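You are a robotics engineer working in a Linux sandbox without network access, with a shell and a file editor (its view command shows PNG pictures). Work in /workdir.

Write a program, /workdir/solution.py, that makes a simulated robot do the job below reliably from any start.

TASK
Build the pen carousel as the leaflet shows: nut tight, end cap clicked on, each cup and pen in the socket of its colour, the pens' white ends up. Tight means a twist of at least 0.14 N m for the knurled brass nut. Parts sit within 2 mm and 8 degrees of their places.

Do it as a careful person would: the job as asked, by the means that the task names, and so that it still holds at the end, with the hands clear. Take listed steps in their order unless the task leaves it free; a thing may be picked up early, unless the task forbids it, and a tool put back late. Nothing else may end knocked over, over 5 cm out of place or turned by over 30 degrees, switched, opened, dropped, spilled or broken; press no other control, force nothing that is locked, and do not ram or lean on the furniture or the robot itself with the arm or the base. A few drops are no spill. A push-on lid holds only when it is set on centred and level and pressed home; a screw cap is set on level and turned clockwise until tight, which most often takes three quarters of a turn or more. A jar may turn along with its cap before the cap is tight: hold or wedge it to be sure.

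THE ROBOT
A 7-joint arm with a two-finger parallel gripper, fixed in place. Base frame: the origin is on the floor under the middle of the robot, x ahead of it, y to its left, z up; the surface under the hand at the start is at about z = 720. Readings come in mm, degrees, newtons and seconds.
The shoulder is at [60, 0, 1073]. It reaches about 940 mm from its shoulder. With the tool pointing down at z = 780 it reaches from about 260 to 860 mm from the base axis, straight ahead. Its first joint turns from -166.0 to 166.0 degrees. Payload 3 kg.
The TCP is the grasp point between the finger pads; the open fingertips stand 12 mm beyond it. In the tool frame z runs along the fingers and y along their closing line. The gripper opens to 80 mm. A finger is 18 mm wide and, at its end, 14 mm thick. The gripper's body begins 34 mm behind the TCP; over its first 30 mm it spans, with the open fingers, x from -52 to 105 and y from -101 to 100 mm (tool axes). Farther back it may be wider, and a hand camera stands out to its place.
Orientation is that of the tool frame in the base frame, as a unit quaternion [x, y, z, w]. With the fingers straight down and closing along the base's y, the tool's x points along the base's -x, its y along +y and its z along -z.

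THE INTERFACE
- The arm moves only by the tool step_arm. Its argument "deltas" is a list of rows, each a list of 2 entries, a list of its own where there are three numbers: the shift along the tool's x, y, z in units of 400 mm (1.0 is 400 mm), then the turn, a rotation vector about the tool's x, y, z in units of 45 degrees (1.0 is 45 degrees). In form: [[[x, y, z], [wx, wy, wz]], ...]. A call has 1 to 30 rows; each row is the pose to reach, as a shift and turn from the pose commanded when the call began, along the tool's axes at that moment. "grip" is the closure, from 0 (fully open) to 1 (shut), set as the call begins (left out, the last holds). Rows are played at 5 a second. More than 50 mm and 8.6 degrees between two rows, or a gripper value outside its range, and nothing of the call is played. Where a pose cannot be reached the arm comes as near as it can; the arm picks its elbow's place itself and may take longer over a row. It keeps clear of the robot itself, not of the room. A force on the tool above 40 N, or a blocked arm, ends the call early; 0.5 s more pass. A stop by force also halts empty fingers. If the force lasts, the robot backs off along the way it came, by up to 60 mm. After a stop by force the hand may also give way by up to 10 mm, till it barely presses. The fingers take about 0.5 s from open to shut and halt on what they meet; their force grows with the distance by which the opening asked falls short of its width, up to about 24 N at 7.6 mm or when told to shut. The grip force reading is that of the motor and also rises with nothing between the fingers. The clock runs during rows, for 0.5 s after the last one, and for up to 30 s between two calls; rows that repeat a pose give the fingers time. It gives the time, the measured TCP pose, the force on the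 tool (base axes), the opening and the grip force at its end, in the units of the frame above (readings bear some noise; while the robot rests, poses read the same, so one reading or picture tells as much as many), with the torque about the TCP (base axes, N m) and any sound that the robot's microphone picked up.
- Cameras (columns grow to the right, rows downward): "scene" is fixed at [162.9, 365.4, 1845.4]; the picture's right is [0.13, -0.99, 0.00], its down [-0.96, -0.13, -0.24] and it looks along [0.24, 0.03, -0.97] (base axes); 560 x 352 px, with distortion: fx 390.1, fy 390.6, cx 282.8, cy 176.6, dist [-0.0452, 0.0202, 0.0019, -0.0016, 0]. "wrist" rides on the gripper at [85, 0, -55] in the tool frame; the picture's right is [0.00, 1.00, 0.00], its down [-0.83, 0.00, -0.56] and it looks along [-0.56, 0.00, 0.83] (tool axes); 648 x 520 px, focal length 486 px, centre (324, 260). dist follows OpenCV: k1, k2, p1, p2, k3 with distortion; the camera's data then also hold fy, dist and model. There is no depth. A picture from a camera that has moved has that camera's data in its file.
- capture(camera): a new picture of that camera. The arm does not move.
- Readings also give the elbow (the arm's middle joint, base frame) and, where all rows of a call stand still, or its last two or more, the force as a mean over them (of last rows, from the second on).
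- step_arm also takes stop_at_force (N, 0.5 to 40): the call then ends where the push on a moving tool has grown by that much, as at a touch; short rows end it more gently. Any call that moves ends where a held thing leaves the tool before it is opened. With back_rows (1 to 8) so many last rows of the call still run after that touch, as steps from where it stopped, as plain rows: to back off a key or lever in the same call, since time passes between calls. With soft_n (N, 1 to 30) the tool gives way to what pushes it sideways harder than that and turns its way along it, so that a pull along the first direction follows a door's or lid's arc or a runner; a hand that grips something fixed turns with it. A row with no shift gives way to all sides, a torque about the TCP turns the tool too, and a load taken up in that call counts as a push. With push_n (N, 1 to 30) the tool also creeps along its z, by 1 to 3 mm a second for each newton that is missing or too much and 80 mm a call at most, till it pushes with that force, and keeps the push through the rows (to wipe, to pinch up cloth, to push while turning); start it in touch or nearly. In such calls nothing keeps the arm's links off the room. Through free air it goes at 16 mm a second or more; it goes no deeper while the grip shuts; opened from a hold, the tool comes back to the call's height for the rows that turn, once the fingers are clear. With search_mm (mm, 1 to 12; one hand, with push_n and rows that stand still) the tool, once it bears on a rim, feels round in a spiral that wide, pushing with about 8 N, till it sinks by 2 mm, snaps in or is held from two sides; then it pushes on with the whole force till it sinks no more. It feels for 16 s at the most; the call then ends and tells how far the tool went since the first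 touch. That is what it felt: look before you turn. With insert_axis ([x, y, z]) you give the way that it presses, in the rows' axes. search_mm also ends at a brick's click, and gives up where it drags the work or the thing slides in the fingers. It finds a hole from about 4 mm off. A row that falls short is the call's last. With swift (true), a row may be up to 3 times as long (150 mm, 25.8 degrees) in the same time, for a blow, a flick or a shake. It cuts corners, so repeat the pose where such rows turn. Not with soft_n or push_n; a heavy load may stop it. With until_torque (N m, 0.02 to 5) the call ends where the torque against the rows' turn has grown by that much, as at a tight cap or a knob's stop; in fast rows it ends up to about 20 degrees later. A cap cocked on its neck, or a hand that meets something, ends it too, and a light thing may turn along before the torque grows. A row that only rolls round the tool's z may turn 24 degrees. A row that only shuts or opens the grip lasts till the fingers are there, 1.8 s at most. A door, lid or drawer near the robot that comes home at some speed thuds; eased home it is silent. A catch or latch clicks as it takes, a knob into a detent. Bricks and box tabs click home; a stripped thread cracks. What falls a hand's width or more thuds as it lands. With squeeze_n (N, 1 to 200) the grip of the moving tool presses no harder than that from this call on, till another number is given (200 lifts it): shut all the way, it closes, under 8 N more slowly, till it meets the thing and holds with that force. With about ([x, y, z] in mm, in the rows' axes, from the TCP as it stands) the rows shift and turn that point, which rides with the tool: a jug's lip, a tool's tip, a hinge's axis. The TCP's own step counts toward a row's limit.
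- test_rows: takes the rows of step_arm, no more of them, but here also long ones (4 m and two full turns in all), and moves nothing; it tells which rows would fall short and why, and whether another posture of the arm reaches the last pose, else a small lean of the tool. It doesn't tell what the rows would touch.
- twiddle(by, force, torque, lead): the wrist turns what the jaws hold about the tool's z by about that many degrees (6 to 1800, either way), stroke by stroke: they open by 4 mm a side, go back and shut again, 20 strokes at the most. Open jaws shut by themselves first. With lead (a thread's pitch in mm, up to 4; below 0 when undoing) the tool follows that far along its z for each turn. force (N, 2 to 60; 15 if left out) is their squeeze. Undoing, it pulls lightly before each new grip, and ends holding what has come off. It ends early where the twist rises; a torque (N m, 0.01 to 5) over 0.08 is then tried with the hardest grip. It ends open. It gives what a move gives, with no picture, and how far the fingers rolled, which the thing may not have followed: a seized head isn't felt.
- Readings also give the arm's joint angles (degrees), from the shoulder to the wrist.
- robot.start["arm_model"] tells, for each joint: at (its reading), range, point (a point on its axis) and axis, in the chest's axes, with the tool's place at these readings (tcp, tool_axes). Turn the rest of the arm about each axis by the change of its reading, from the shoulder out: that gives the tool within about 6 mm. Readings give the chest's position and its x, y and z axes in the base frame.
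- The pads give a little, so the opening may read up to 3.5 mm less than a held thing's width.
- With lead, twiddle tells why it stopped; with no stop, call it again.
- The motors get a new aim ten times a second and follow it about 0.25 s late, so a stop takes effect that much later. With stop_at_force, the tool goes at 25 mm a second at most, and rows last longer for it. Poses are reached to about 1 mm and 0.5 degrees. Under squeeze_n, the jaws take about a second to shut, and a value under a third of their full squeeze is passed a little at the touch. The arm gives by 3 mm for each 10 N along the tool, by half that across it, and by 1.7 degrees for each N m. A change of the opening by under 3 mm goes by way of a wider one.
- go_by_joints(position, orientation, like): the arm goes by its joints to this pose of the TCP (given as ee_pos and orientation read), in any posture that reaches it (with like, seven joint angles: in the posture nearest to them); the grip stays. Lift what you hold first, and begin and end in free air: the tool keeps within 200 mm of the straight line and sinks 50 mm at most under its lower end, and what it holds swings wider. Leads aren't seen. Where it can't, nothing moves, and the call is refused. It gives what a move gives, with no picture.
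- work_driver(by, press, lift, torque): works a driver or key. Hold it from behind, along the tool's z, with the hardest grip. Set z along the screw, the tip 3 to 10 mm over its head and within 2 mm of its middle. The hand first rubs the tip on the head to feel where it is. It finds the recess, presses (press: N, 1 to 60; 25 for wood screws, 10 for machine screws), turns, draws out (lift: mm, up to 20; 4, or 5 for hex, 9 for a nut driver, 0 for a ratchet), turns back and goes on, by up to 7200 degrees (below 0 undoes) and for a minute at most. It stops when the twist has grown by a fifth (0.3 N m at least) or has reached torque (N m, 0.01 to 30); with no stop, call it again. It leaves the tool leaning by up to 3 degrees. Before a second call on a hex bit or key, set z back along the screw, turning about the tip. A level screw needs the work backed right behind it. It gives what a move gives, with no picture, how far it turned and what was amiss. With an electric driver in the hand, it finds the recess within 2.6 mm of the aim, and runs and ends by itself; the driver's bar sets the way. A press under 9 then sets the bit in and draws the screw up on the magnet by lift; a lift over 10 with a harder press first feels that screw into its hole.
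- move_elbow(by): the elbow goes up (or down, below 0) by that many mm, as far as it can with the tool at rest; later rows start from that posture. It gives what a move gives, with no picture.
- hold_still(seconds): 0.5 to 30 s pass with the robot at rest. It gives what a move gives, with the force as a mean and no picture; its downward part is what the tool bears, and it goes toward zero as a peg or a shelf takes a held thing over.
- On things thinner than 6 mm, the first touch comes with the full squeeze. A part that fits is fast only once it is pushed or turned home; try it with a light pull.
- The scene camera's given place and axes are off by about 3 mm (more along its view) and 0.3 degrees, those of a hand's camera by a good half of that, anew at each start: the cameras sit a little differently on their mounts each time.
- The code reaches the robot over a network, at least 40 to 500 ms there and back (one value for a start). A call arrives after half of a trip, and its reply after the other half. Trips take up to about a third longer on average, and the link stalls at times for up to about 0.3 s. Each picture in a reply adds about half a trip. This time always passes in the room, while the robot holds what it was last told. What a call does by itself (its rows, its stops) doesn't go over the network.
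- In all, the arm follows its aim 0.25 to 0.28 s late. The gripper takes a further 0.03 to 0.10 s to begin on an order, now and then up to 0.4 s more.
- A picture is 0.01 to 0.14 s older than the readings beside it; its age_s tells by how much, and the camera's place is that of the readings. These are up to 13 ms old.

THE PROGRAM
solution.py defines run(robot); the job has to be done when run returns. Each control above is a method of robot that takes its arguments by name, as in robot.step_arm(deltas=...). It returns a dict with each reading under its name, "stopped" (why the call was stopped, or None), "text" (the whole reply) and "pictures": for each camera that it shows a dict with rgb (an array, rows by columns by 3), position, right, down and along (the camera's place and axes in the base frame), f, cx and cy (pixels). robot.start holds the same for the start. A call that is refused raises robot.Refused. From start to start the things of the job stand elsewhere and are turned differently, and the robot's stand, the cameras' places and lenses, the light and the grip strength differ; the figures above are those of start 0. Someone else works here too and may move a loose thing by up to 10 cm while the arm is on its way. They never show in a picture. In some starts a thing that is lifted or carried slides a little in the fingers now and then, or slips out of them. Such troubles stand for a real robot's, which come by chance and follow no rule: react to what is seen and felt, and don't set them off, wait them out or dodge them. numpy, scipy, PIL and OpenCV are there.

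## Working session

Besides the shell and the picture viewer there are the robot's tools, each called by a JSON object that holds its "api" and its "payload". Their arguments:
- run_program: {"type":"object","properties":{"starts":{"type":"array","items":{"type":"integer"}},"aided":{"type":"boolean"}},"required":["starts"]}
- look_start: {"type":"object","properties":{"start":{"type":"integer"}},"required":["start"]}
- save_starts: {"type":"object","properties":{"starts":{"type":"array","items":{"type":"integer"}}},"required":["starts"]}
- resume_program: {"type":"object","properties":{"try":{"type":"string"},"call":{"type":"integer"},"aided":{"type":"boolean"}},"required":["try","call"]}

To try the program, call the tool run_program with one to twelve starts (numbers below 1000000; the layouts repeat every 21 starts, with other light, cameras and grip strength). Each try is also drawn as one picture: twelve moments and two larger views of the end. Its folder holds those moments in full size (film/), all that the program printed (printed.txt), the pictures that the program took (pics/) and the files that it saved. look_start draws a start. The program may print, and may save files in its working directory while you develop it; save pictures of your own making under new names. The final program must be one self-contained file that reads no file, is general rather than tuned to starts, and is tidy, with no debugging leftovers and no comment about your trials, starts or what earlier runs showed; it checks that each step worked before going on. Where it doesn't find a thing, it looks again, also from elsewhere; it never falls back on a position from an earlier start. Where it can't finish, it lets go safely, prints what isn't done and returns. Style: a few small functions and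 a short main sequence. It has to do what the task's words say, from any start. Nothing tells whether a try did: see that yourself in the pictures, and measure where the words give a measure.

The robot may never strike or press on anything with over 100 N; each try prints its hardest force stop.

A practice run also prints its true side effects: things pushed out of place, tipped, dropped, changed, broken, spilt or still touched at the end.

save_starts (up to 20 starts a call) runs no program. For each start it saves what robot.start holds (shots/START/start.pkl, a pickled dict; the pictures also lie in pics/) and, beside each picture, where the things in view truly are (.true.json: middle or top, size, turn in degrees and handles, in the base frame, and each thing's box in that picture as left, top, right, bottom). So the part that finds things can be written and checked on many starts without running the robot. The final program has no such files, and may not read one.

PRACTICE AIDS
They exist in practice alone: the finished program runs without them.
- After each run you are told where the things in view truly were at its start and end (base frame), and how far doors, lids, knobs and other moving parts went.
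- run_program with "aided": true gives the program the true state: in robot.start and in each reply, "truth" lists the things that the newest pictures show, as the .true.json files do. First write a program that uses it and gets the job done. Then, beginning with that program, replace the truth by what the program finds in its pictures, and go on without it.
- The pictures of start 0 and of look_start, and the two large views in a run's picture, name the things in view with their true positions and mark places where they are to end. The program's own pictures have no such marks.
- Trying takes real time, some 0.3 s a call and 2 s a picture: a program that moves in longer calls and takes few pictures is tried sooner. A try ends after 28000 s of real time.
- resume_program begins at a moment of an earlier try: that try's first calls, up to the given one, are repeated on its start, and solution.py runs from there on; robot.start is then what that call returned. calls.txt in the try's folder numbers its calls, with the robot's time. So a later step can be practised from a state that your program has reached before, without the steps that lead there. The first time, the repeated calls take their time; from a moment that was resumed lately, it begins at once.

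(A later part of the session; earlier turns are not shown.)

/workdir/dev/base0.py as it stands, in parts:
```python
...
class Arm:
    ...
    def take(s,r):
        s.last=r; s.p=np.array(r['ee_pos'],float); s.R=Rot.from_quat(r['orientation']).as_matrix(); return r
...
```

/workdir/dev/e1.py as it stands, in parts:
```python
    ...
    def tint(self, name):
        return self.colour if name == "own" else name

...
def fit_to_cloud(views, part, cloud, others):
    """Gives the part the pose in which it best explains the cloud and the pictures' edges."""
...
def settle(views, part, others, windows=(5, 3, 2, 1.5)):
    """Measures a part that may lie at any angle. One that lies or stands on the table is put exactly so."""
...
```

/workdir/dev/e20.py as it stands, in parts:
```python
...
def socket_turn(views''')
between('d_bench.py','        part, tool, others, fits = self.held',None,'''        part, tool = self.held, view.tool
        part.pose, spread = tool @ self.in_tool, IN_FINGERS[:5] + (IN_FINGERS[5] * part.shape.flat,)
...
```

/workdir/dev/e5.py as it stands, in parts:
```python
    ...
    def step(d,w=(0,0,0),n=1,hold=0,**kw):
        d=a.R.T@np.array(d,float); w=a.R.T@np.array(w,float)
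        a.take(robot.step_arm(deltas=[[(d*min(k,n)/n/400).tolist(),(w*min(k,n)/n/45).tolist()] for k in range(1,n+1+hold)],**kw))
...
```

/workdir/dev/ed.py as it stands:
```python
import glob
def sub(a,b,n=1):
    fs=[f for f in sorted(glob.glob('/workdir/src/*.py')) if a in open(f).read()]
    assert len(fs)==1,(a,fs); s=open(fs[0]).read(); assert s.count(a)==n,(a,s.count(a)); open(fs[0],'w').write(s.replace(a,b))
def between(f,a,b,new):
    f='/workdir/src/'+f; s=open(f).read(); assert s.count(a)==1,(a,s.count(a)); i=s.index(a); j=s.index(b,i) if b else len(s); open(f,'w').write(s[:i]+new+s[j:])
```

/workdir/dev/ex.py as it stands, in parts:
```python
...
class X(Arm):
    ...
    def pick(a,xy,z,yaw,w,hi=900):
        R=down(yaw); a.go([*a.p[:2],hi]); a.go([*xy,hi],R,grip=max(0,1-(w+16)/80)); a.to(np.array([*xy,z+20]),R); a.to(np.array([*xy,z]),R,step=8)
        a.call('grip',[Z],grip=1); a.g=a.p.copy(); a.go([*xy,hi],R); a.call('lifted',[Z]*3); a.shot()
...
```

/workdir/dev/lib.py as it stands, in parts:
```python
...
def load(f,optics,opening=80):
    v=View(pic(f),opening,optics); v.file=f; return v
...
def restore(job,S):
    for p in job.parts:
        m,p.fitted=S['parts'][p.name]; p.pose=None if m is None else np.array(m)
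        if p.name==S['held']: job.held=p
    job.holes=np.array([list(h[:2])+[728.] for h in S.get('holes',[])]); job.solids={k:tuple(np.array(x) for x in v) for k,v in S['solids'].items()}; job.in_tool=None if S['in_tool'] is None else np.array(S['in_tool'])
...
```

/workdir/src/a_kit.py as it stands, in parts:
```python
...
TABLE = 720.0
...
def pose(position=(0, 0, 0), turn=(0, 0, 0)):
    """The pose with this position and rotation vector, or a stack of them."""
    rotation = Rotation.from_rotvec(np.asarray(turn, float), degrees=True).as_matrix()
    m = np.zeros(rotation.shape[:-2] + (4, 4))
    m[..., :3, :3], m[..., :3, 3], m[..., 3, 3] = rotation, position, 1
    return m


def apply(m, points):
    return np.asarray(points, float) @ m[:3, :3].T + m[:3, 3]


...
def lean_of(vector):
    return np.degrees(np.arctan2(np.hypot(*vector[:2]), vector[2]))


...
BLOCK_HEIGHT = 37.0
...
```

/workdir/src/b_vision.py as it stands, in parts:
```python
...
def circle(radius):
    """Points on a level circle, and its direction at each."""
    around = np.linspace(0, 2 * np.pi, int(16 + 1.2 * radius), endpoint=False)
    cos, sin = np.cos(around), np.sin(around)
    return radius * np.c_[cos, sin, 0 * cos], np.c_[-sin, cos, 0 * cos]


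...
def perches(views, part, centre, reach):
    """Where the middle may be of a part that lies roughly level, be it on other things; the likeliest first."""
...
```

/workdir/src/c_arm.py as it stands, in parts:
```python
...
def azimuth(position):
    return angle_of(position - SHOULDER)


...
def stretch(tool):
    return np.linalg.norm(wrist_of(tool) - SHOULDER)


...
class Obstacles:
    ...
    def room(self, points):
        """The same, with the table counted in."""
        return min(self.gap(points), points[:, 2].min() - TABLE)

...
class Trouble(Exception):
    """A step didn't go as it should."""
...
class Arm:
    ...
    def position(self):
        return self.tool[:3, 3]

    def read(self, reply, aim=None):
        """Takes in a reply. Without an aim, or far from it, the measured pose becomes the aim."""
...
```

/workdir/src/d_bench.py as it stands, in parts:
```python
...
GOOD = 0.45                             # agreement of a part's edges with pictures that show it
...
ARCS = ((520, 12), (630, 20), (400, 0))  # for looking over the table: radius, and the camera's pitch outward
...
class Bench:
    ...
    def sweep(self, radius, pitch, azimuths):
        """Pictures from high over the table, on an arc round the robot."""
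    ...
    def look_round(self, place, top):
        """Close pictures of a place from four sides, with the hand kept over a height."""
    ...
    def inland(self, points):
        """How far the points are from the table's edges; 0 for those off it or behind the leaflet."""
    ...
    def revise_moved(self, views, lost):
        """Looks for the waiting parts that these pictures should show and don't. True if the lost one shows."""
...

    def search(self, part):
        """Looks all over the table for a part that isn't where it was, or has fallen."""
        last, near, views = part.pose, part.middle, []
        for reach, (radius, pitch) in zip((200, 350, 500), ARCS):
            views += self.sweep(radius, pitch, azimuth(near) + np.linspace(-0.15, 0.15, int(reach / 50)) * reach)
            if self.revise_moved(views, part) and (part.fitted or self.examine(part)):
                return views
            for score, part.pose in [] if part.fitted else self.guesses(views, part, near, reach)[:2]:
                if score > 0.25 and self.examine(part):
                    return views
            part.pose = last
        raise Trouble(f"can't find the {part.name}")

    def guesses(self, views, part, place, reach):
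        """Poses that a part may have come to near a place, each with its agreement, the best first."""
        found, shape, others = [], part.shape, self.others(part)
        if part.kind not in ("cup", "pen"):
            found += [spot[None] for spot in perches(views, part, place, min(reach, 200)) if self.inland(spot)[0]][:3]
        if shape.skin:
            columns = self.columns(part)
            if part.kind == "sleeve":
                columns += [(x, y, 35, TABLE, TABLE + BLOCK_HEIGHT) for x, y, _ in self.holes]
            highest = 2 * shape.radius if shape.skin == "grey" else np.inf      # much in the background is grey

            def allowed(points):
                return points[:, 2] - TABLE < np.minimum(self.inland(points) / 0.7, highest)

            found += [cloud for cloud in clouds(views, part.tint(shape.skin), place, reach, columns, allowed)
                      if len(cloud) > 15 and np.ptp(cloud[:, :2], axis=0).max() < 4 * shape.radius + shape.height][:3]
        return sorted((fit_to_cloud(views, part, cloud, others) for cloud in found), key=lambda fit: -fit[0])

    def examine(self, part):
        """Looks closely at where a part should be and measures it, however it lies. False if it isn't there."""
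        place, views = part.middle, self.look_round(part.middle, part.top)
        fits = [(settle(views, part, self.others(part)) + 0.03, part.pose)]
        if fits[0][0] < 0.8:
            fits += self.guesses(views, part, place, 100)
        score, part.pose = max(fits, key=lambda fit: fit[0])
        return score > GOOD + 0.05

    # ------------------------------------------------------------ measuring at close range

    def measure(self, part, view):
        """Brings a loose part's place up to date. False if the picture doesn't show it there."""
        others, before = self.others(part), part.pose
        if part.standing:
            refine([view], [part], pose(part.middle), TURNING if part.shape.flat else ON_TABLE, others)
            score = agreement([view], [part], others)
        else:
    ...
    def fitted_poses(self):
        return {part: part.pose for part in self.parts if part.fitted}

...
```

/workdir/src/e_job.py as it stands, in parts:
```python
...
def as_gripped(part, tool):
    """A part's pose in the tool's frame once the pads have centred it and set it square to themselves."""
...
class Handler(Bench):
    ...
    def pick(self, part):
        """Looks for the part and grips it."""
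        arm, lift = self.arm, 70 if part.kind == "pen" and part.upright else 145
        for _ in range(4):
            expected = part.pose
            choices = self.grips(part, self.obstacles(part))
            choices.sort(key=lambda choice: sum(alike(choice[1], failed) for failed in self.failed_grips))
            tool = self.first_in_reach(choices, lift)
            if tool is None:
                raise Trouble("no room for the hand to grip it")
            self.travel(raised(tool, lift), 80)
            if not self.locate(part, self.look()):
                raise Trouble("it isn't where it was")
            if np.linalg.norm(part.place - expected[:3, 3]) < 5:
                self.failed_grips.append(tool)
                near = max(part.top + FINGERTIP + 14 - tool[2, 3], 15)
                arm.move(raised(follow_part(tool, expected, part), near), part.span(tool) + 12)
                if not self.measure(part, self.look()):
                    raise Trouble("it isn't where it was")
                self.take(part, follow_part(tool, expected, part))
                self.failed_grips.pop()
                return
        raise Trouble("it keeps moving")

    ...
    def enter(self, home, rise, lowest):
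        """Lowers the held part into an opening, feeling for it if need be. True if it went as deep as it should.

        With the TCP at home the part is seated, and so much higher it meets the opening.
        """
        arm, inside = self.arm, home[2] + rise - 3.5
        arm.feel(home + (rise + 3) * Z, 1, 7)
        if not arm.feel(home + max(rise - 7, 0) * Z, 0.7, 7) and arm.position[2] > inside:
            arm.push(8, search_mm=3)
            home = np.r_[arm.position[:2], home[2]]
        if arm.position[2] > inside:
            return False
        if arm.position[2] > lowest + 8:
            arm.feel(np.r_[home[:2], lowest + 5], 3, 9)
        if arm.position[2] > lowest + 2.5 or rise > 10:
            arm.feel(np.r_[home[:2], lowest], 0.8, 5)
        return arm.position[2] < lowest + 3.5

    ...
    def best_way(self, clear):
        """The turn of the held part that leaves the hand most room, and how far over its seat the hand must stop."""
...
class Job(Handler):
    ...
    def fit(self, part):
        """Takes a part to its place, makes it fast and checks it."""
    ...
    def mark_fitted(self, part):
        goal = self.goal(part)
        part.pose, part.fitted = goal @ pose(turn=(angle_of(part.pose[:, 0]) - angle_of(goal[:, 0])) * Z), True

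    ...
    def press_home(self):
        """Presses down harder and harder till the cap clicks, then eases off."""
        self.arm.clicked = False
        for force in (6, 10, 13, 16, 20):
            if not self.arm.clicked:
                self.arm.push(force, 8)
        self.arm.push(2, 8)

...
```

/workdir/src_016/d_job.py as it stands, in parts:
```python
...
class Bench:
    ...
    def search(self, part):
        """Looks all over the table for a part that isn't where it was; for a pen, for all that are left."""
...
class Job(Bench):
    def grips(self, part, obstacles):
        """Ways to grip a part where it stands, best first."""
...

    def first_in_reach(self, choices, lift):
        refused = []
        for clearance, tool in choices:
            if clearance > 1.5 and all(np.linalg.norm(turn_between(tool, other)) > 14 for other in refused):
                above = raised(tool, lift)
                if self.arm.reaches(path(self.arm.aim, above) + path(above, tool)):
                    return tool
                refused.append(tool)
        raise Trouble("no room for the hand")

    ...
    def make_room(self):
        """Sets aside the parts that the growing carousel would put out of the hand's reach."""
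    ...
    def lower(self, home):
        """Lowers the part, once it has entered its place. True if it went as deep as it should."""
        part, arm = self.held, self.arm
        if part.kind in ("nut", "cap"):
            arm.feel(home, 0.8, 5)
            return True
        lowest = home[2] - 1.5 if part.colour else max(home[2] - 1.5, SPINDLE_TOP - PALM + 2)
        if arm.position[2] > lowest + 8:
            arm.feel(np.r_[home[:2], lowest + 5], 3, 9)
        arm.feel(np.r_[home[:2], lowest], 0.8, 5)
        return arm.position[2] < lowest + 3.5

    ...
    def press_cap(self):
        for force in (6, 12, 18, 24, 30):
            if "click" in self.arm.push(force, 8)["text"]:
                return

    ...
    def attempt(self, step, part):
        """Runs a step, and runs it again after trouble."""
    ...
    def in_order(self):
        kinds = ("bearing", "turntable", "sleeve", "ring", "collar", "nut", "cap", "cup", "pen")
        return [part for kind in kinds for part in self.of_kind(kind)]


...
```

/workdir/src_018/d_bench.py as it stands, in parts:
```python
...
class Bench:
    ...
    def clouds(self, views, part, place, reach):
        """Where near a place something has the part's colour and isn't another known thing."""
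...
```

View /workdir/runs/022_start39/film.png

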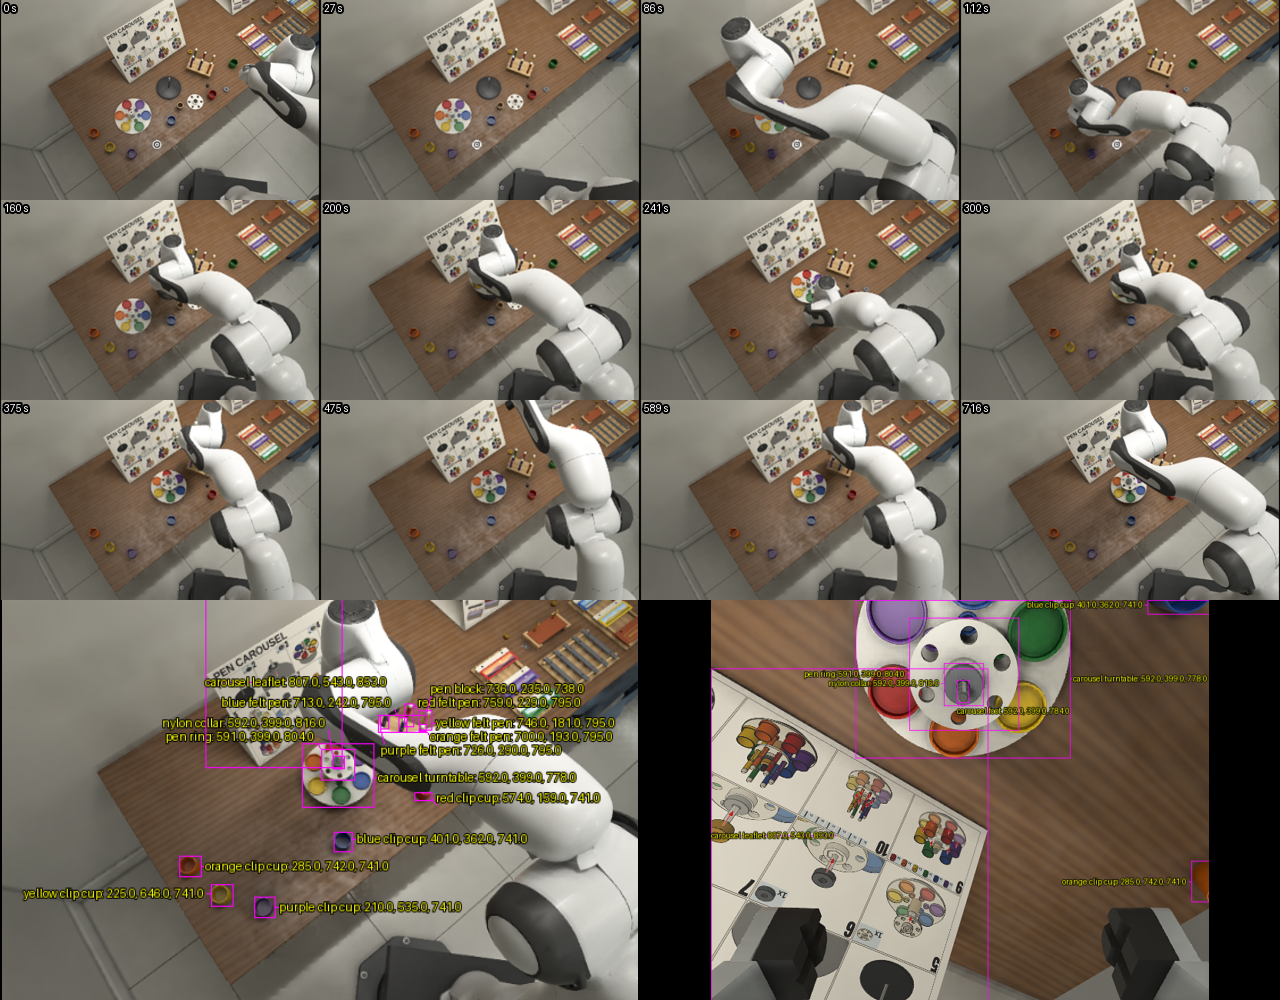

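```bash
cd /workdir/dev; show(){ L=../runs/$1/log.txt; n=$(grep -an "$2" $L | head -1 | cut -d: -f1); sed -n "$((n-$3)),$((n+$4))p" $L | grep -v "PIC\|test None" | sed 's/  */ /g' | cut -c1-230; }; show 022_start31 "! insert" 62 3
```

```text
 254 . step2 [559.2, 94.0, 782.5] F[0.3, 1.1, -0.6] w55.8 j-2 
 255 . step7 {'stop_at_force': 8} [558.9, 94.4, 762.7] F[0.3, 0.8, 0.1] w55.8 j-2 
 256 . step3 {'stop_at_force': 5} [559.1, 94.4, 760.2] F[-0.6, -0.5, 0.2] w55.8 j-2 
 257 . step1 {'grip': 1.0} [559.1, 94.4, 760.2] F[-0.6, 0.2, 0.1] w42.8 j-2 
 257 < take red cup[559.3 93.2 720. ]0.0/0.0 = None 
 257 < pick red cup[559.3 93.2 720. ]0.0/0.0 = None 
 257 > insert t=612
 258 < first_in_reach = [432.4 378. 789.9]roll15tilt-0.2 clear [5.4] 
 258 < best_way = [210.00,0] 
 259 . step6 [558.9, 93.0, 912.6] F[-0.2, 0.0, 0.1] w42.8 j-5 
 260 . step10 [434.1, 380.4, 913.3] F[-0.5, 0.2, 0.0] w42.8 j12 
 261 < measure_held = True in_tool [ 0.02 -0.31 37.86] axis [1.5 0. ] [0.79, 0.78]
 261 < measure_carousel = True turntable[492.7 413.6 744. ]-149.6/0.3 [0.92, 0.92]
 262 . step2 [433.5, 381.0, 913.6] F[0.3, 0.1, -0.4] w42.8 j12 
 263 . step2 [433.3, 381.2, 910.6] F[0.5, -0.1, 0.5] w42.8 j12 
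 264 . step5 [433.1, 380.3, 802.1] F[0.8, 0.0, 0.1] w42.8 j8 
 265 < measure_held = True in_tool [ 0.34 -0.24 37.51] axis [ 1.6 -0. ] [0.82, 0.83]
 265 < measure_carousel = True turntable[492.8 413.4 744. ]-149.6/0.3 [0.78, 0.83]
 266 . step4 {'stop_at_force': 7} [433.5, 380.1, 800.2] F[-1.3, -0.9, -0.3] w42.8 j8 
 267 . step15 {'stop_at_force': 7} [433.2, 381.1, 790.5] F[-1.0, -1.1, 3.7] w42.8 j8 
 268 . step4 {'stop_at_force': 5} [433.4, 381.6, 791.0] F[0.4, 0.4, 2.0] w42.8 j8 stopped in row 3: touch
 268 < enter = False 
 269 . step2 [434.0, 380.9, 802.1] F[-0.1, 0.4, -0.8] w42.8 j8 
 270 . step2 [432.7, 380.0, 801.8] F[-0.4, 0.4, 0.0] w42.8 j8 
 271 < measure_held = True in_tool [ 0.36 -0.24 37.46] axis [ 1.7 -0. ] [0.84, 0.83]
 271 < measure_carousel = True turntable[493.5 413.8 744. ]-150.2/0.3 [0.8, 0.81]
 272 . step4 {'stop_at_force': 7} [433.0, 381.2, 799.4] F[0.3, 0.7, -0.7] w42.8 j8 
 273 . step15 {'stop_at_force': 7} [433.7, 381.0, 790.6] F[-0.3, -0.3, 2.4] w42.8 j8 
 274 . step4 {'stop_at_force': 5} [433.2, 381.3, 790.6] F[-1.2, 0.1, 1.6] w42.8 j8 stopped in row 4: touch
 274 < enter = False 
 275 . step2 [432.7, 381.2, 801.7] F[0.3, -1.2, 0.2] w42.8 j8 
 276 . step2 [433.0, 381.4, 802.7] F[-0.2, 0.4, 0.2] w42.8 j8 
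 277 < measure_held = True in_tool [ 0.34 -0.24 37.46] axis [ 1.7 -0.1] [0.83, 0.83]
 277 < measure_carousel = True turntable[493.3 413.7 744. ]-150.4/0.3 [0.74, 0.83]
 278 . step4 {'stop_at_force': 7} [432.8, 380.7, 798.4] F[0.6, 0.1, -1.5] w42.8 j8 
 279 . step15 {'stop_at_force': 7} [432.5, 381.2, 790.3] F[-0.5, 1.0, 3.8] w42.8 j8 
 280 . step4 {'stop_at_force': 5} [433.3, 381.8, 790.8] F[-0.3, -0.2, 1.1] w42.8 j8 stopped in row 3: touch
 280 < enter = False 
 281 . step2 [432.7, 381.4, 801.3] F[-0.7, 1.4, -0.6] w42.8 j8 
 282 . step2 [432.9, 381.4, 801.1] F[0.1, -0.1, 1.1] w42.8 j8 
 283 < measure_held = True in_tool [ 0.31 -0.24 37.47] axis [ 1.7 -0. ] [0.83, 0.83]
 283 < measure_carousel = True turntable[493.3 413.7 744. ]-150.4/0.3 [0.81, 0.82]
 284 . step3 {'stop_at_force': 7} [433.0, 381.1, 798.7] F[1.1, -0.1, -0.1] w42.8 j8 
 285 . step15 {'stop_at_force': 7} [432.9, 381.5, 790.5] F[-0.4, -0.8, 2.1] w42.8 j8 
 286 . step4 {'stop_at_force': 5} [433.0, 381.6, 790.7] F[-0.5, 0.2, 2.3] w42.8 j8 stopped in row 3: touch
 286 < enter = False 
 287 . step2 [432.5, 381.3, 800.7] F[-0.2, -0.1, -0.1] w42.8 j8 
 288 . step2 [432.4, 381.2, 801.9] F[0.5, -1.0, 0.1] w42.8 j8 
 289 < measure_held = True in_tool [ 0.32 -0.23 37.44] axis [ 1.8 -0.1] [0.83, 0.83]
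 289 < measure_carousel = True turntable[493.4 413.8 744. ]-150.7/0.3 [0.86, 0.83]
 290 . step3 {'stop_at_force': 7} [432.8, 381.4, 799.5] F[-0.2, 0.3, 0.1] w42.8 j8 
 291 . step15 {'stop_at_force': 7} [433.1, 382.1, 790.5] F[-0.8, -1.2, 1.1] w42.8 j8 stopped in row 15: touch
 292 . step5 {'stop_at_force': 5} [433.1, 382.1, 790.5] F[-0.5, 0.1, 2.5] w42.8 j8 stopped in row 3: touch
 292 < enter = False 
 293 . step2 [432.5, 382.0, 802.7] F[-0.4, -0.6, -0.1] w42.8 j8 
 293 ! insert Trouble("it won't go into its place")
 293 ! fit Trouble("it won't go into its place")
 293 > recover red cup[432.1 379.3 763.7]59.1/0.2 t=672
 293 > put_down t=672
```

```bash
cd /workdir/dev; show(){ L=../runs/$1/log.txt; n=$(grep -an "$2" $L | head -1 | cut -d: -f1); sed -n "$((n-$3)),$((n+$4))p" $L | grep -v "PIC\|test None" | sed 's/  */ /g' | cut -c1-200; }; show 022_start33 "! insert.*won't" 62 0
```

```text
 504 < measure purple cup[202. 746.5 720. ]0.0/0.0 = True [0.89]
 504 < locate purple cup[202. 746.5 720. ]0.0/0.0 = True 
 505 . step5 {'grip': 0.3} [201.0, 747.0, 788.0] F[-0.3, 0.1, -0.1] w55.9 j17 
 506 < measure purple cup[201.9 746.1 720. ]0.0/0.0 = True [0.82]
 507 . step2 [200.5, 745.6, 782.3] F[0.3, -0.1, -0.1] w55.9 j17 
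 508 . step7 {'stop_at_force': 8} [201.2, 746.0, 763.2] F[-0.2, -0.2, 0.8] w55.9 j16 
 509 . step4 {'stop_at_force': 5} [201.7, 745.0, 760.0] F[-0.4, 0.1, 1.3] w55.9 j16 
 510 . step1 {'grip': 1.0} [201.7, 745.1, 760.0] F[0.3, -0.4, -0.5] w42.3 j16 
 510 < take purple cup[201.9 746.1 720. ]0.0/0.0 = None 
 510 < pick purple cup[201.9 746.1 720. ]0.0/0.0 = None 
 510 > insert t=1075
 511 < first_in_reach = [445.1 413.2 789.8]roll-72tilt-0.0 clear [4.4] 
 511 < best_way = [180.00,0] 
 512 . step6 [200.8, 747.5, 912.8] F[0.5, 0.0, -0.4] w42.3 j19 
 513 . step18 [445.1, 412.6, 911.5] F[0.0, 0.5, -0.6] w42.3 j-4 
 514 < measure_held = True in_tool [-2.05 0.13 39.85] axis [0.9 0. ] [0.81, 0.81]
 514 < measure_carousel = True turntable[508.4 383.2 744. ]-145.3/0.2 [0.78, 0.83]
 515 . step2 [443.0, 414.3, 911.4] F[0.8, 0.1, -0.2] w42.3 j-4 
 516 . step5 [441.5, 412.9, 801.3] F[-1.3, -0.2, -0.1] w42.3 j-5 
 517 < measure_held = True in_tool [-0.99 0.14 38.13] axis [1.8 0.1] [0.78, 0.78]
 517 < measure_carousel = True turntable[508.7 382.9 744. ]-145.4/0.2 [0.84, 0.76]
 518 . step5 {'stop_at_force': 7} [444.3, 413.2, 798.9] F[-0.4, -0.2, 0.2] w42.3 j-5 
 519 . step15 {'stop_at_force': 7} [444.4, 413.1, 790.0] F[0.7, 0.1, 2.5] w42.3 j-5 
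 520 . step4 {'stop_at_force': 5} [444.2, 412.8, 790.1] F[-0.4, -0.8, 1.4] w42.3 j-5 stopped in row 3: touch
 520 < enter = False 
 521 . step2 [443.3, 412.3, 800.8] F[0.1, -0.4, -1.1] w42.3 j-5 
 522 . step2 [444.8, 413.5, 801.4] F[0.5, 0.6, 0.0] w42.3 j-4 
 523 < measure_held = True in_tool [-0.98 0.12 38.07] axis [1.9 0.1] [0.75, 0.77]
 523 < measure_carousel = True turntable[508.8 382.9 744. ]-145.0/0.2 [0.78, 0.77]
 524 . step3 {'stop_at_force': 7} [445.3, 412.5, 798.4] F[-0.6, -0.1, -0.6] w42.3 j-4 
 525 . step15 {'stop_at_force': 7} [444.6, 411.7, 790.5] F[0.0, 0.4, 1.9] w42.3 j-4 
 526 . step4 {'stop_at_force': 5} [444.5, 411.6, 790.5] F[-1.0, -1.0, 2.0] w42.3 j-4 stopped in row 3: touch
 526 < enter = False 
 527 . step2 [444.2, 410.1, 801.6] F[0.2, -0.6, 0.3] w42.3 j-4 
 528 . step2 [445.3, 410.8, 801.3] F[-0.6, -0.5, -1.0] w42.3 j-4 
 529 < measure_held = True in_tool [-1.06 0.13 38.13] axis [1.9 0.1] [0.8, 0.83]
 529 < measure_carousel = True turntable[508.5 383. 744. ]-143.9/0.2 [0.76, 0.79]
 530 . step2 [444.2, 410.1, 801.4] F[-1.2, -0.3, -0.3] w42.3 j-3 
 531 < measure_held = True in_tool [-0.88 0.12 37.78] axis [2.1 0.1] [0.78, 0.81]
 531 < measure_carousel = True turntable[508.3 383.2 744. ]-143.8/0.2 [0.77, 0.77]
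 532 . step4 {'stop_at_force': 7} [443.7, 411.0, 798.7] F[-0.4, -0.4, 0.2] w42.3 j-3 
 533 . step15 {'stop_at_force': 7} [443.4, 410.8, 790.5] F[-0.1, -0.8, 2.0] w42.3 j-3 
 534 . step4 {'stop_at_force': 5} [443.7, 410.6, 790.4] F[-0.2, -0.2, 1.1] w42.3 j-3 stopped in row 4: touch
 534 < enter = False 
 535 . step2 [444.1, 410.5, 801.5] F[-0.8, -0.1, 0.2] w42.3 j-3 
 536 . step2 [444.2, 410.6, 801.7] F[-0.4, 0.2, -0.2] w42.3 j-3 
 537 < measure_held = True in_tool [-1.18 0.19 38.08] axis [2.2 0.1] [0.76, 0.79]
 537 < measure_carousel = True turntable[508.7 383. 744. ]-143.6/0.2 [0.82, 0.75]
 538 . step3 {'stop_at_force': 7} [442.8, 409.8, 799.0] F[-0.6, 0.0, -0.6] w42.3 j-3 
 539 . step15 {'stop_at_force': 7} [443.7, 411.0, 790.3] F[1.4, 0.0, 3.1] w42.3 j-3 
 540 . step4 {'stop_at_force': 5} [443.3, 411.0, 790.1] F[-0.8, -0.6, 0.5] w42.3 j-3 stopped in row 4: touch
 540 < enter = False 
 541 . step2 [442.7, 410.4, 801.6] F[0.2, 0.4, 0.2] w42.3 j-3 
 541 ! insert Trouble("it won't go into its place")
```

```bash
cd /workdir/dev; cat > t32.py <<'E'
import re,glob,collections,numpy as np
D=collections.defaultdict(list)
for f in sorted(glob.glob('../runs/0[12][0-9]_*/log.txt')):
    if f.split('/')[2][:3] not in ('016','017','022'): continue
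    name=None;take=None;last=None;held=None;first=None
    for l in open(f,errors='ignore'):
        m=re.search(r'< take ([a-z ]+)\[([^\]]*)\]',l)
        if m: name=m[1]; take=last; tp=np.array(m[2].split(),float); first=None
        m=re.search(r'\. step.*?\[([-\d.]+), ([-\d.]+), ([-\d.]+)\] F',l)
        if m: last=np.array(m.groups(),float)
        m=re.search(r'measure_held.*in_tool \[([^\]]*)\] axis \[([^\]]*)\]',l)
        if m: held=(np.array(m[1].split(),float),np.array(m[2].split(),float))
        m=re.search(r'< enter +=\s*(\w+)',l)
        if m and name and first is None:
            first=1; D[name.split()[-1]].append((f.split('/')[2],take[2]-tp[2],held[0][2],held[0][0],held[1][0],last[2],m[1]))
seat=dict(cup=750,pen=750,bearing=734,turntable=744,sleeve=750,ring=796,collar=812,nut=829,cap=839.5)
for k,v in D.items():
    e=np.array([x[5]-x[2]-seat[k] for x in v]); g=np.array([x[5]-x[1]-seat[k] for x in v])
    print(k,len(v),'contact-vision',np.percentile(e,[0,10,50,90,100]).round(1),'contact-grip',np.percentile(g,[0,10,50,90,100]).round(1),'fails',sum(x[6]!='True' for x in v))
for x in D['cup']:
    if abs(x[1]-x[2])>1.3: print(x[0],np.round(x[1:6],1),x[6])
E
python t32.py
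```

```text
bearing 12 contact-vision [67.3 67.8 68.7 69.4 71.5] contact-grip [67.2 67.3 68.1 69.3 71.6] fails 0
turntable 12 contact-vision [2.4 2.9 3.5 4.  4.2] contact-grip [1.9 2.1 2.8 3.5 3.9] fails 0
sleeve 12 contact-vision [18.8 19.3 19.8 20.5 21. ] contact-grip [18.  18.3 19.2 20.1 23.9] fails 0
ring 12 contact-vision [0.3 0.7 0.9 1.1 2.8] contact-grip [-0.2 -0.2  0.1  0.8  1.4] fails 0
collar 11 contact-vision [0.5 0.5 0.8 1.4 1.6] contact-grip [-0.3 -0.3  0.   0.2  0.2] fails 0
nut 10 contact-vision [0.8 1.  1.4 2.6 3.3] contact-grip [0.4 0.7 0.9 1.1 2.2] fails 0
cap 10 contact-vision [-1.4  0.4  2.1  2.4  2.6] contact-grip [-1.9  0.3  1.5  2.4  2.4] fails 0
cup 63 contact-vision [-1.3  0.2  1.5  2.7  3.5] contact-grip [-1.8 -0.7  0.1  1.   6.2] fails 7
pen 60 contact-vision [-1.2 -0.6  0.7  2.1  3.4] contact-grip [-0.4 -0.2  0.   0.3  2.7] fails 2
017_start5 [ 3.99e+01  3.84e+01 -5.00e-01  1.40e+00  7.90e+02] True
017_start5 [ 4.000e+01  3.750e+01 -6.000e-01  2.100e+00  7.897e+02] True
017_start7 [3.940e+01 3.680e+01 5.000e-01 2.000e+00 7.894e+02] True
017_start8 [ 4.030e+01  3.860e+01 -2.000e-01  1.300e+00  7.906e+02] True
017_start8 [ 39.8  37.8  -0.8   2.3 790.4] False
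017_start8 [ 40.5  38.2  13.7 -19.4 790.7] True
017_start8 [3.960e+01 3.810e+01 1.000e-01 1.500e+00 7.896e+02] True
017_start8 [4.020e+01 3.860e+01 2.000e-01 1.600e+00 7.903e+02] True
022_start23 [ 39.4  37.7  -1.2   2.  790.1] True
022_start23 [ 4.13e+01  3.98e+01 -6.00e-01  1.60e+00  7.91e+02] True
022_start31 [4.02e+01 3.75e+01 3.00e-01 1.60e+00 7.91e+02] False
022_start31 [ 4.120e+01  3.830e+01 -2.000e-01  2.000e+00  7.913e+02] False
022_start31 [ 40.3  38.2  -0.8   1.6 791.1] True
022_start31 [ 40.3  37.7  -1.    2.1 790.4] False
022_start31 [ 40.3  38.3   0.    1.4 790.1] True
022_start31 [ 3.890e+01  3.680e+01 -4.000e-01  1.400e+00  7.888e+02] True
022_start31 [ 39.8  37.3   4.3  -7.1 788.7] True
022_start33 [ 4.090e+01  4.510e+01 -1.100e+00  5.000e-01  7.962e+02] True
022_start33 [3.960e+01 3.790e+01 4.000e-01 1.700e+00 7.888e+02] True
022_start33 [ 3.890e+01  3.670e+01 -6.000e-01  1.900e+00  7.879e+02] True
022_start33 [ 4.010e+01  3.830e+01 -2.000e-01  1.900e+00  7.897e+02] True
022_start33 [ 40.   38.1  -1.    1.8 790.1] False
022_start35 [ 40.9  37.9  -1.    1.8 791.1] True
022_start35 [ 4.210e+01  3.950e+01 -1.000e-01  1.500e+00  7.924e+02] True
022_start35 [ 39.7  38.3   6.7 -11.7 790.2] True
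022_start35 [ 41.8  45.2  -1.1   0.8 796.9] True
022_start36 [ 40.8  39.5  -1.5   0.9 791. ] True
022_start36 [4.140e+01 3.910e+01 3.000e-01 1.300e+00 7.909e+02] True
022_start36 [4.030e+01 3.770e+01 6.000e-01 1.500e+00 7.906e+02] False
022_start36 [4.060e+01 4.530e+01 6.000e-01 0.000e+00 7.968e+02] True
022_start37 [ 40.9  38.9  -1.3   2.2 791.5] True
022_start37 [ 4.080e+01  3.880e+01 -5.000e-01  1.800e+00  7.911e+02] True
022_start37 [ 39.5  37.2  12.1 -19.2 788.4] True
022_start37 [ 40.4  38.3  -0.8   2.1 790.5] True
022_start37 [ 40.5  38.3  -1.4   1.5 789.8] True
022_start40 [ 40.1  38.5  -4.1   1.6 790.5] True
022_start40 [ 40.6  38.5   0.8   2.  791. ] True
022_start40 [4.060e+01 3.830e+01 4.000e-01 2.000e+00 7.908e+02] False
022_start40 [ 3.940e+01  3.720e+01 -7.000e-01  2.100e+00  7.889e+02] True
```

```bash
cd /workdir/dev; for r in 31 33 36 40; do echo == $r; grep -a -B7 -A0 "left the tool" ../runs/022_start$r/log.txt | grep -v "PIC\|test None" | sed 's/  */ /g' | cut -c1-190; done; grep -a "< search\|< examine" ../runs/022_start{31,33,40}/log.txt | sed 's/  */ /g' | cut -c1-150
```

```text
== 31
 293 > put_down t=672
 294 < measure_held = True in_tool [ 0.29 -0.22 37.46] axis [ 1.8 -0.1] [0.85, 0.83]
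 295 < first_in_reach = [476.5 186.3 757.4]roll21tilt1.8 clear [37.0] 
 296 . step5 [432.3, 381.7, 902.4] F[-0.1, -0.3, 0.2] w42.8 j11 
 297 . step7 [476.0, 187.3, 902.4] F[0.5, 0.4, 0.5] w42.9 j2 heard: thud
 298 . step5 [476.2, 187.3, 876.9] F[1.7, 0.0, -4.4] w0.2 j3 stopped in row 3: the held thing left the tool; the commanded pose is now the measured one
== 33
 346 . step1 {'grip': 1.0} [169.8, 612.8, 760.6] F[-0.6, -0.4, 0.8] w43.0 j15 
 346 < take yellow cup[170.6 612.7 720. ]0.0/0.0 = None 
 346 < pick yellow cup[170.6 612.7 720. ]0.0/0.0 = None 
 346 > insert t=788
 347 < first_in_reach = [573.2 354.9 790.6]roll152tilt0.1 clear [5.2] 
 347 < best_way = [210.00,0] 
 348 . step6 [169.4, 612.5, 912.1] F[-0.5, -0.7, 0.3] w0.0 j21 heard: thud|stopped in row 6: the held thing left the tool; the commanded pose is now the measured one
--
 440 . step1 {'grip': 1.0} [236.6, 403.1, 759.5] F[-0.1, -0.3, 0.2] w42.3 j7 
 440 < take blue cup[237.6 403.8 720. ]0.0/0.0 = None 
 440 < pick blue cup[237.6 403.8 720. ]0.0/0.0 = None 
 440 > insert t=957
 441 < first_in_reach = [502.1 452.8 789.1]roll80tilt0.3 clear [5.4] 
 441 < best_way = [30.00,0] 
 442 . step6 [236.3, 404.7, 910.3] F[-0.1, 0.0, -0.1] w0.2 j18 stopped in row 6: the held thing left the tool; the commanded pose is now the measured one
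== 36
 65 < pick sleeve[625.3 516.4 720. ]0.0/0.0 = None 
 65 > put_down t=120
 66 . step3 [624.8, 515.7, 787.2] F[0.5, 0.2, 1.3] w0.0 j-11 
 67 < measure_held = False in_tool [ 0.2 -0. 46.6] axis [-0.2 0. ] [0.02, 0.33]
 68 < first_in_reach = [707. 102.5 766.6]roll21tilt-0.2 clear [30.9] 
 69 . step6 [624.7, 516.0, 787.8] F[0.2, 0.2, 0.9] w0.0 j-11 stopped in row 1: the held thing left the tool; the commanded pose is now the measured one
--
1125 < take yellow cup[149.7 749.4 720. ]0.0/0.0 = None 
1125 < pick yellow cup[149.7 749.4 720. ]0.0/0.0 = None 
1125 > insert t=2727
1126 < first_in_reach = [580.6 542.3 789.8]roll149tilt0.0 clear [5.6] 
1126 < best_way = [210.00,0] 
1127 . step6 [149.9, 749.2, 904.3] F[-0.1, 0.1, -0.1] w43.2 j9 
1128 . step14 [435.0, 611.4, 902.0] F[6.0, -2.1, -0.1] w0.0 j17 heard: thud|stopped in row 10: the held thing left the tool; the commanded pose is now the measured one
--
1171 < take yellow cup[284.9 693.8 720. ]0.0/0.0 = None 
1171 < pick yellow cup[284.9 693.8 720. ]0.0/0.0 = None 
1171 > insert t=2798
1172 < first_in_reach = [580.4 542.2 790.1]roll149tilt0.1 clear [5.5] 
1172 < best_way = [210.00,0] 
1173 . step6 [284.5, 692.4, 903.6] F[0.1, -0.4, -0.4] w43.2 j2 
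1174 . step15 [398.7, 634.1, 904.3] F[3.4, -1.4, 0.1] w0.0 j8 heard: thud|stopped in row 7: the held thing left the tool; the commanded pose is now the measured one
== 40
 100 < take bearing[337. 266.4 720. ]0.0/0.0 = None 
 100 < pick bearing[337. 266.4 720. ]0.0/0.0 = None 
 100 > insert t=192
 101 < first_in_reach = [505.5 427.6 817.5]roll24tilt0.1 clear [37.0] 
 101 < best_way = [67.50,70.39] 
 102 . step6 [336.3, 265.5, 876.5] F[0.4, 0.3, -1.1] w43.3 j-2 
 103 . step8 [504.7, 427.6, 876.3] F[-0.7, -0.8, 0.4] w0.0 j-1 stopped in row 8: the held thing left the tool; the commanded pose is now the measured one
../runs/022_start31/log.txt: 324 < examine red cup[475.4 184.3 720. ]-0.0/0.0 = True [0.85]
../runs/022_start31/log.txt: 324 < search red cup[475.4 184.3 720. ]-0.0/0.0 = [,,] 
../runs/022_start31/log.txt: 433 < examine yellow cup[106.3 527. 720. ]-0.0/0.0 = True [0.91]
../runs/022_start31/log.txt: 433 < search yellow cup[106.3 527. 720. ]-0.0/0.0 = [,,] 
../runs/022_start33/log.txt: 106 < examine bearing[417.7 230.7 720. ]-0.0/0.0 = True [0.93]
../runs/022_start33/log.txt: 106 < search bearing[417.7 230.7 720. ]-0.0/0.0 = [,,] 
../runs/022_start33/log.txt: 377 < examine yellow cup[175. 632.4 720. ]0.0/0.0 = True [0.91]
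../runs/022_start33/log.txt: 377 < search yellow cup[175. 632.4 720. ]0.0/0.0 = [,,] 
../runs/022_start33/log.txt: 469 < examine blue cup[255.5 403.9 720. ]0.0/0.0 = True [0.85]
../runs/022_start33/log.txt: 469 < search blue cup[255.5 403.9 720. ]0.0/0.0 = [,,] 
../runs/022_start33/log.txt: 575 < examine purple cup[278.8 426.8 720. ]0.0/0.0 = True [0.83]
../runs/022_start33/log.txt: 575 < search purple cup[278.8 426.8 720. ]0.0/0.0 = [,,] 
../runs/022_start40/log.txt: 87 < examine bearing[336.9 266.3 720. ]0.0/0.0 = True [0.96]
../runs/022_start40/log.txt: 87 < search bearing[336.9 266.3 720. ]0.0/0.0 = [,,] 
../runs/022_start40/log.txt: 129 < examine bearing[402.4 310.1 720. ]-0.0/0.0 = True [0.96]
../runs/022_start40/log.txt: 129 < search bearing[402.4 310.1 720. ]-0.0/0.0 = [,,] 
```

```bash
cd /workdir/dev; export OMP_NUM_THREADS=1; python - <<'E'
from ed import *
sub('''        self.arm.clicked = False
        for force''','''        for force''')
sub("return arm.position[2] < lowest + 3.5","return arm.position[2] < lowest + 6")
sub("arm, inside = self.arm, home[2] + rise - 3.5","arm, inside = self.arm, home[2] + rise - 3")
between('d_bench.py','    def search(self, part):','    # ------------------------------------------------------------ measuring at close','''    def search(self, part):
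        """Looks all over the table for a part that isn't where it was, or has fallen."""
        last, near, views = part.pose, part.middle, []
        for reach, (radius, pitch) in zip((200, 350, 500), ARCS):
            views += self.sweep(radius, pitch, azimuth(near) + np.linspace(-0.15, 0.15, int(reach / 50)) * reach)
            if self.revise_moved(views, part) and (part.fitted or self.examine(part)):
                return views
            part.pose = last
            for score, part.pose in [] if part.fitted else self.guesses(views, part, reach)[:2]:
                if score > 0.25 and self.examine(part):
                    return views
            part.pose = last
        raise Trouble(f"can't find the {part.name}")

    def hints(self, views, part, place, reach):
        """Clouds of points near a place where the part's middle may be."""
        found, shape = [], part.shape
        if part.kind not in ("cup", "pen"):
            found += [spot[None] for spot in perches(views, part, place, min(reach, 200)) if self.inland(spot)[0]][:3]
        if shape.skin:
            columns = self.columns(part)
            if part.kind == "sleeve":
                columns += [(x, y, 35, TABLE, TABLE + BLOCK_HEIGHT) for x, y, _ in self.holes]
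            highest = 2 * shape.radius if shape.skin == "grey" else np.inf      # much in the background is grey

            def allowed(points):
                return points[:, 2] - TABLE < np.minimum(self.inland(points) / 0.7, highest)

            found += [cloud for cloud in clouds(views, part.tint(shape.skin), place, reach, columns, allowed)
                      if len(cloud) > 15 and np.ptp(cloud[:, :2], axis=0).max() < 4 * shape.radius + shape.height][:3]
        return found

    def guesses(self, views, part, reach):
        """Poses that a part may have come to rest in near its last one, each with its agreement, the best first."""
        place, others, obstacles = part.middle, self.others(part), self.obstacles(part)
        fits = [(settle(views, part, others) + 0.03, part.pose)]
        if fits[0][0] < 0.8:
            fits += [fit_to_cloud(views, part, cloud, others) for cloud in self.hints(views, part, place, reach)]
        surface = np.vstack([circle(radius)[0] + z * Z for radius, *ends in part.shape.body
                             for z in np.linspace(*ends, 9)])
        return sorted((fit for fit in fits if obstacles.room(apply(fit[1], surface)) < 12), key=lambda fit: -fit[0])

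    def examine(self, part):
        """Looks closely at where a part should be and measures it, however it lies. False if it isn't there."""
        last, views = part.pose, self.look_round(part.middle, part.top)
        score, part.pose = (self.guesses(views, part, 100) + [(0, last)])[0]
        return score > GOOD + 0.05

''')
sub('''    def first_in_reach(self, choices, lift):''','''    def in_the_way(self, part):
        """The parts that must go before the hand has room to grip this one; none if that wouldn't help."""
        def helps(going):
            return any(clearance > 3 for clearance, _ in self.grips(part, self.obstacles(part, *going)))

        going = sorted((other for other in self.others(part) if other.colour or not other.fitted),
                       key=lambda other: np.linalg.norm((other.middle - part.middle)[:2]))[:6]
        if helps([]) or not helps(going):
            return []
        for other in going[::-1]:
            fewer = [one for one in going if one is not other]
            going = fewer if helps(fewer) else going
        return going

    def first_in_reach(self, choices, lift):''')
sub('''        for _ in range(4):
            self.pick(part)
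            if lean_of''','''        for _ in range(4):
            for other in self.in_the_way(part):
                other.fitted = False
                self.attempt(self.set_aside, other)
            self.pick(part)
            if lean_of''')
E
cat > t33.py <<'E'
from lib import *
import time
def first_state(d):
    calls,S=pickle.load(open(d+'/calls.pkl','rb'))
    log=open(d+'/log.txt',errors='ignore').read(); n=int(re.search(r'(\d+) +< survey',log)[1])
    return S[min(k for k in S if k>n)]
def stub(S):
    arm=type('A',(),{})(); arm.aim=arm.tool=np.array(S['tool']); arm.position=arm.aim[:3,3]; arm.reaches=lambda p:True
    job=Job(arm); restore(job,S); return job
def layouts():
    seen={}
    for d in sorted(glob.glob('/workdir/runs/0[12][0-9]_start*'),reverse=True):
        s=int(d.split('start')[1])%21
        if s not in seen:
            try: S=first_state(d); stub(S).obstacles().room(np.zeros((1,3))); seen[s]=S
            except Exception as e: pass
    return dict(sorted(seen.items()))
if __name__=='__main__':
  L=layouts(); print(list(L))
  for s,S in L.items():
    if s%2!=int(sys.argv[1]): continue
    job=stub(S); out=[]
    def aside(step,part):
        c=job.grips(part,job.obstacles(part)); out.append(f'ASIDE {part.name} {c[0][0]:.0f}'); part.pose=pose((-900,0,720)); part.gone=True
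    job.attempt=aside; job.make_room()
    for part in job.in_order():
        if not getattr(part,'gone',0):
            for o in job.in_the_way(part): out.append('BLOCK'); aside(None,o)
            c=job.grips(part,job.obstacles(part))
            if not c: out.append(f'{part.name} UNREACHABLE'); continue
            tool=c[0][1]; tilt=lean_of(-tool[:3,2])
            if c[0][0]<6 or tilt>16: out.append(f'{part.name} c{c[0][0]:.0f} t{tilt:.0f} st{stretch(tool):.0f}')
            job.held,job.in_tool,job.span=part,as_gripped(part,tool),part.shape.width
            try: job.best_way(max(f.top for f in job.fitted_poses())+15-TABLE-part.shape.seat)
            except Trouble: out.append(f'{part.name} NOFIT')
            job.held=None
        job.mark_fitted(part)
    print(s,'; '.join(out),flush=True)
E
(python t33.py 0 > /tmp/a0 2>&1 & python t33.py 1 > /tmp/a1 2>&1; wait); cat /tmp/a0 /tmp/a1
```

```text
[0, 1, 2, 3, 4, 5, 6, 7, 8, 9, 10, 11, 12, 13, 14, 15, 16, 17, 18, 19]
0 
2 ASIDE green cup 20
4 
6 ASIDE collar 16
8 yellow cup c37 t20 st685
10 ASIDE collar 14
12 ASIDE collar 22
14 
16 ASIDE nut 13; yellow cup c25 t20 st691
18 nut c-6 t20 st706
[0, 1, 2, 3, 4, 5, 6, 7, 8, 9, 10, 11, 12, 13, 14, 15, 16, 17, 18, 19]
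1 ASIDE ring 14; yellow cup c28 t20 st686
3 ASIDE sleeve 19
5 
7 
9 blue cup c37 t27 st700
11 collar c6 t9 st424
13 
15 ASIDE sleeve 13
17 ASIDE collar 6; green cup c14 t20 st680; green cup NOFIT
19 
```

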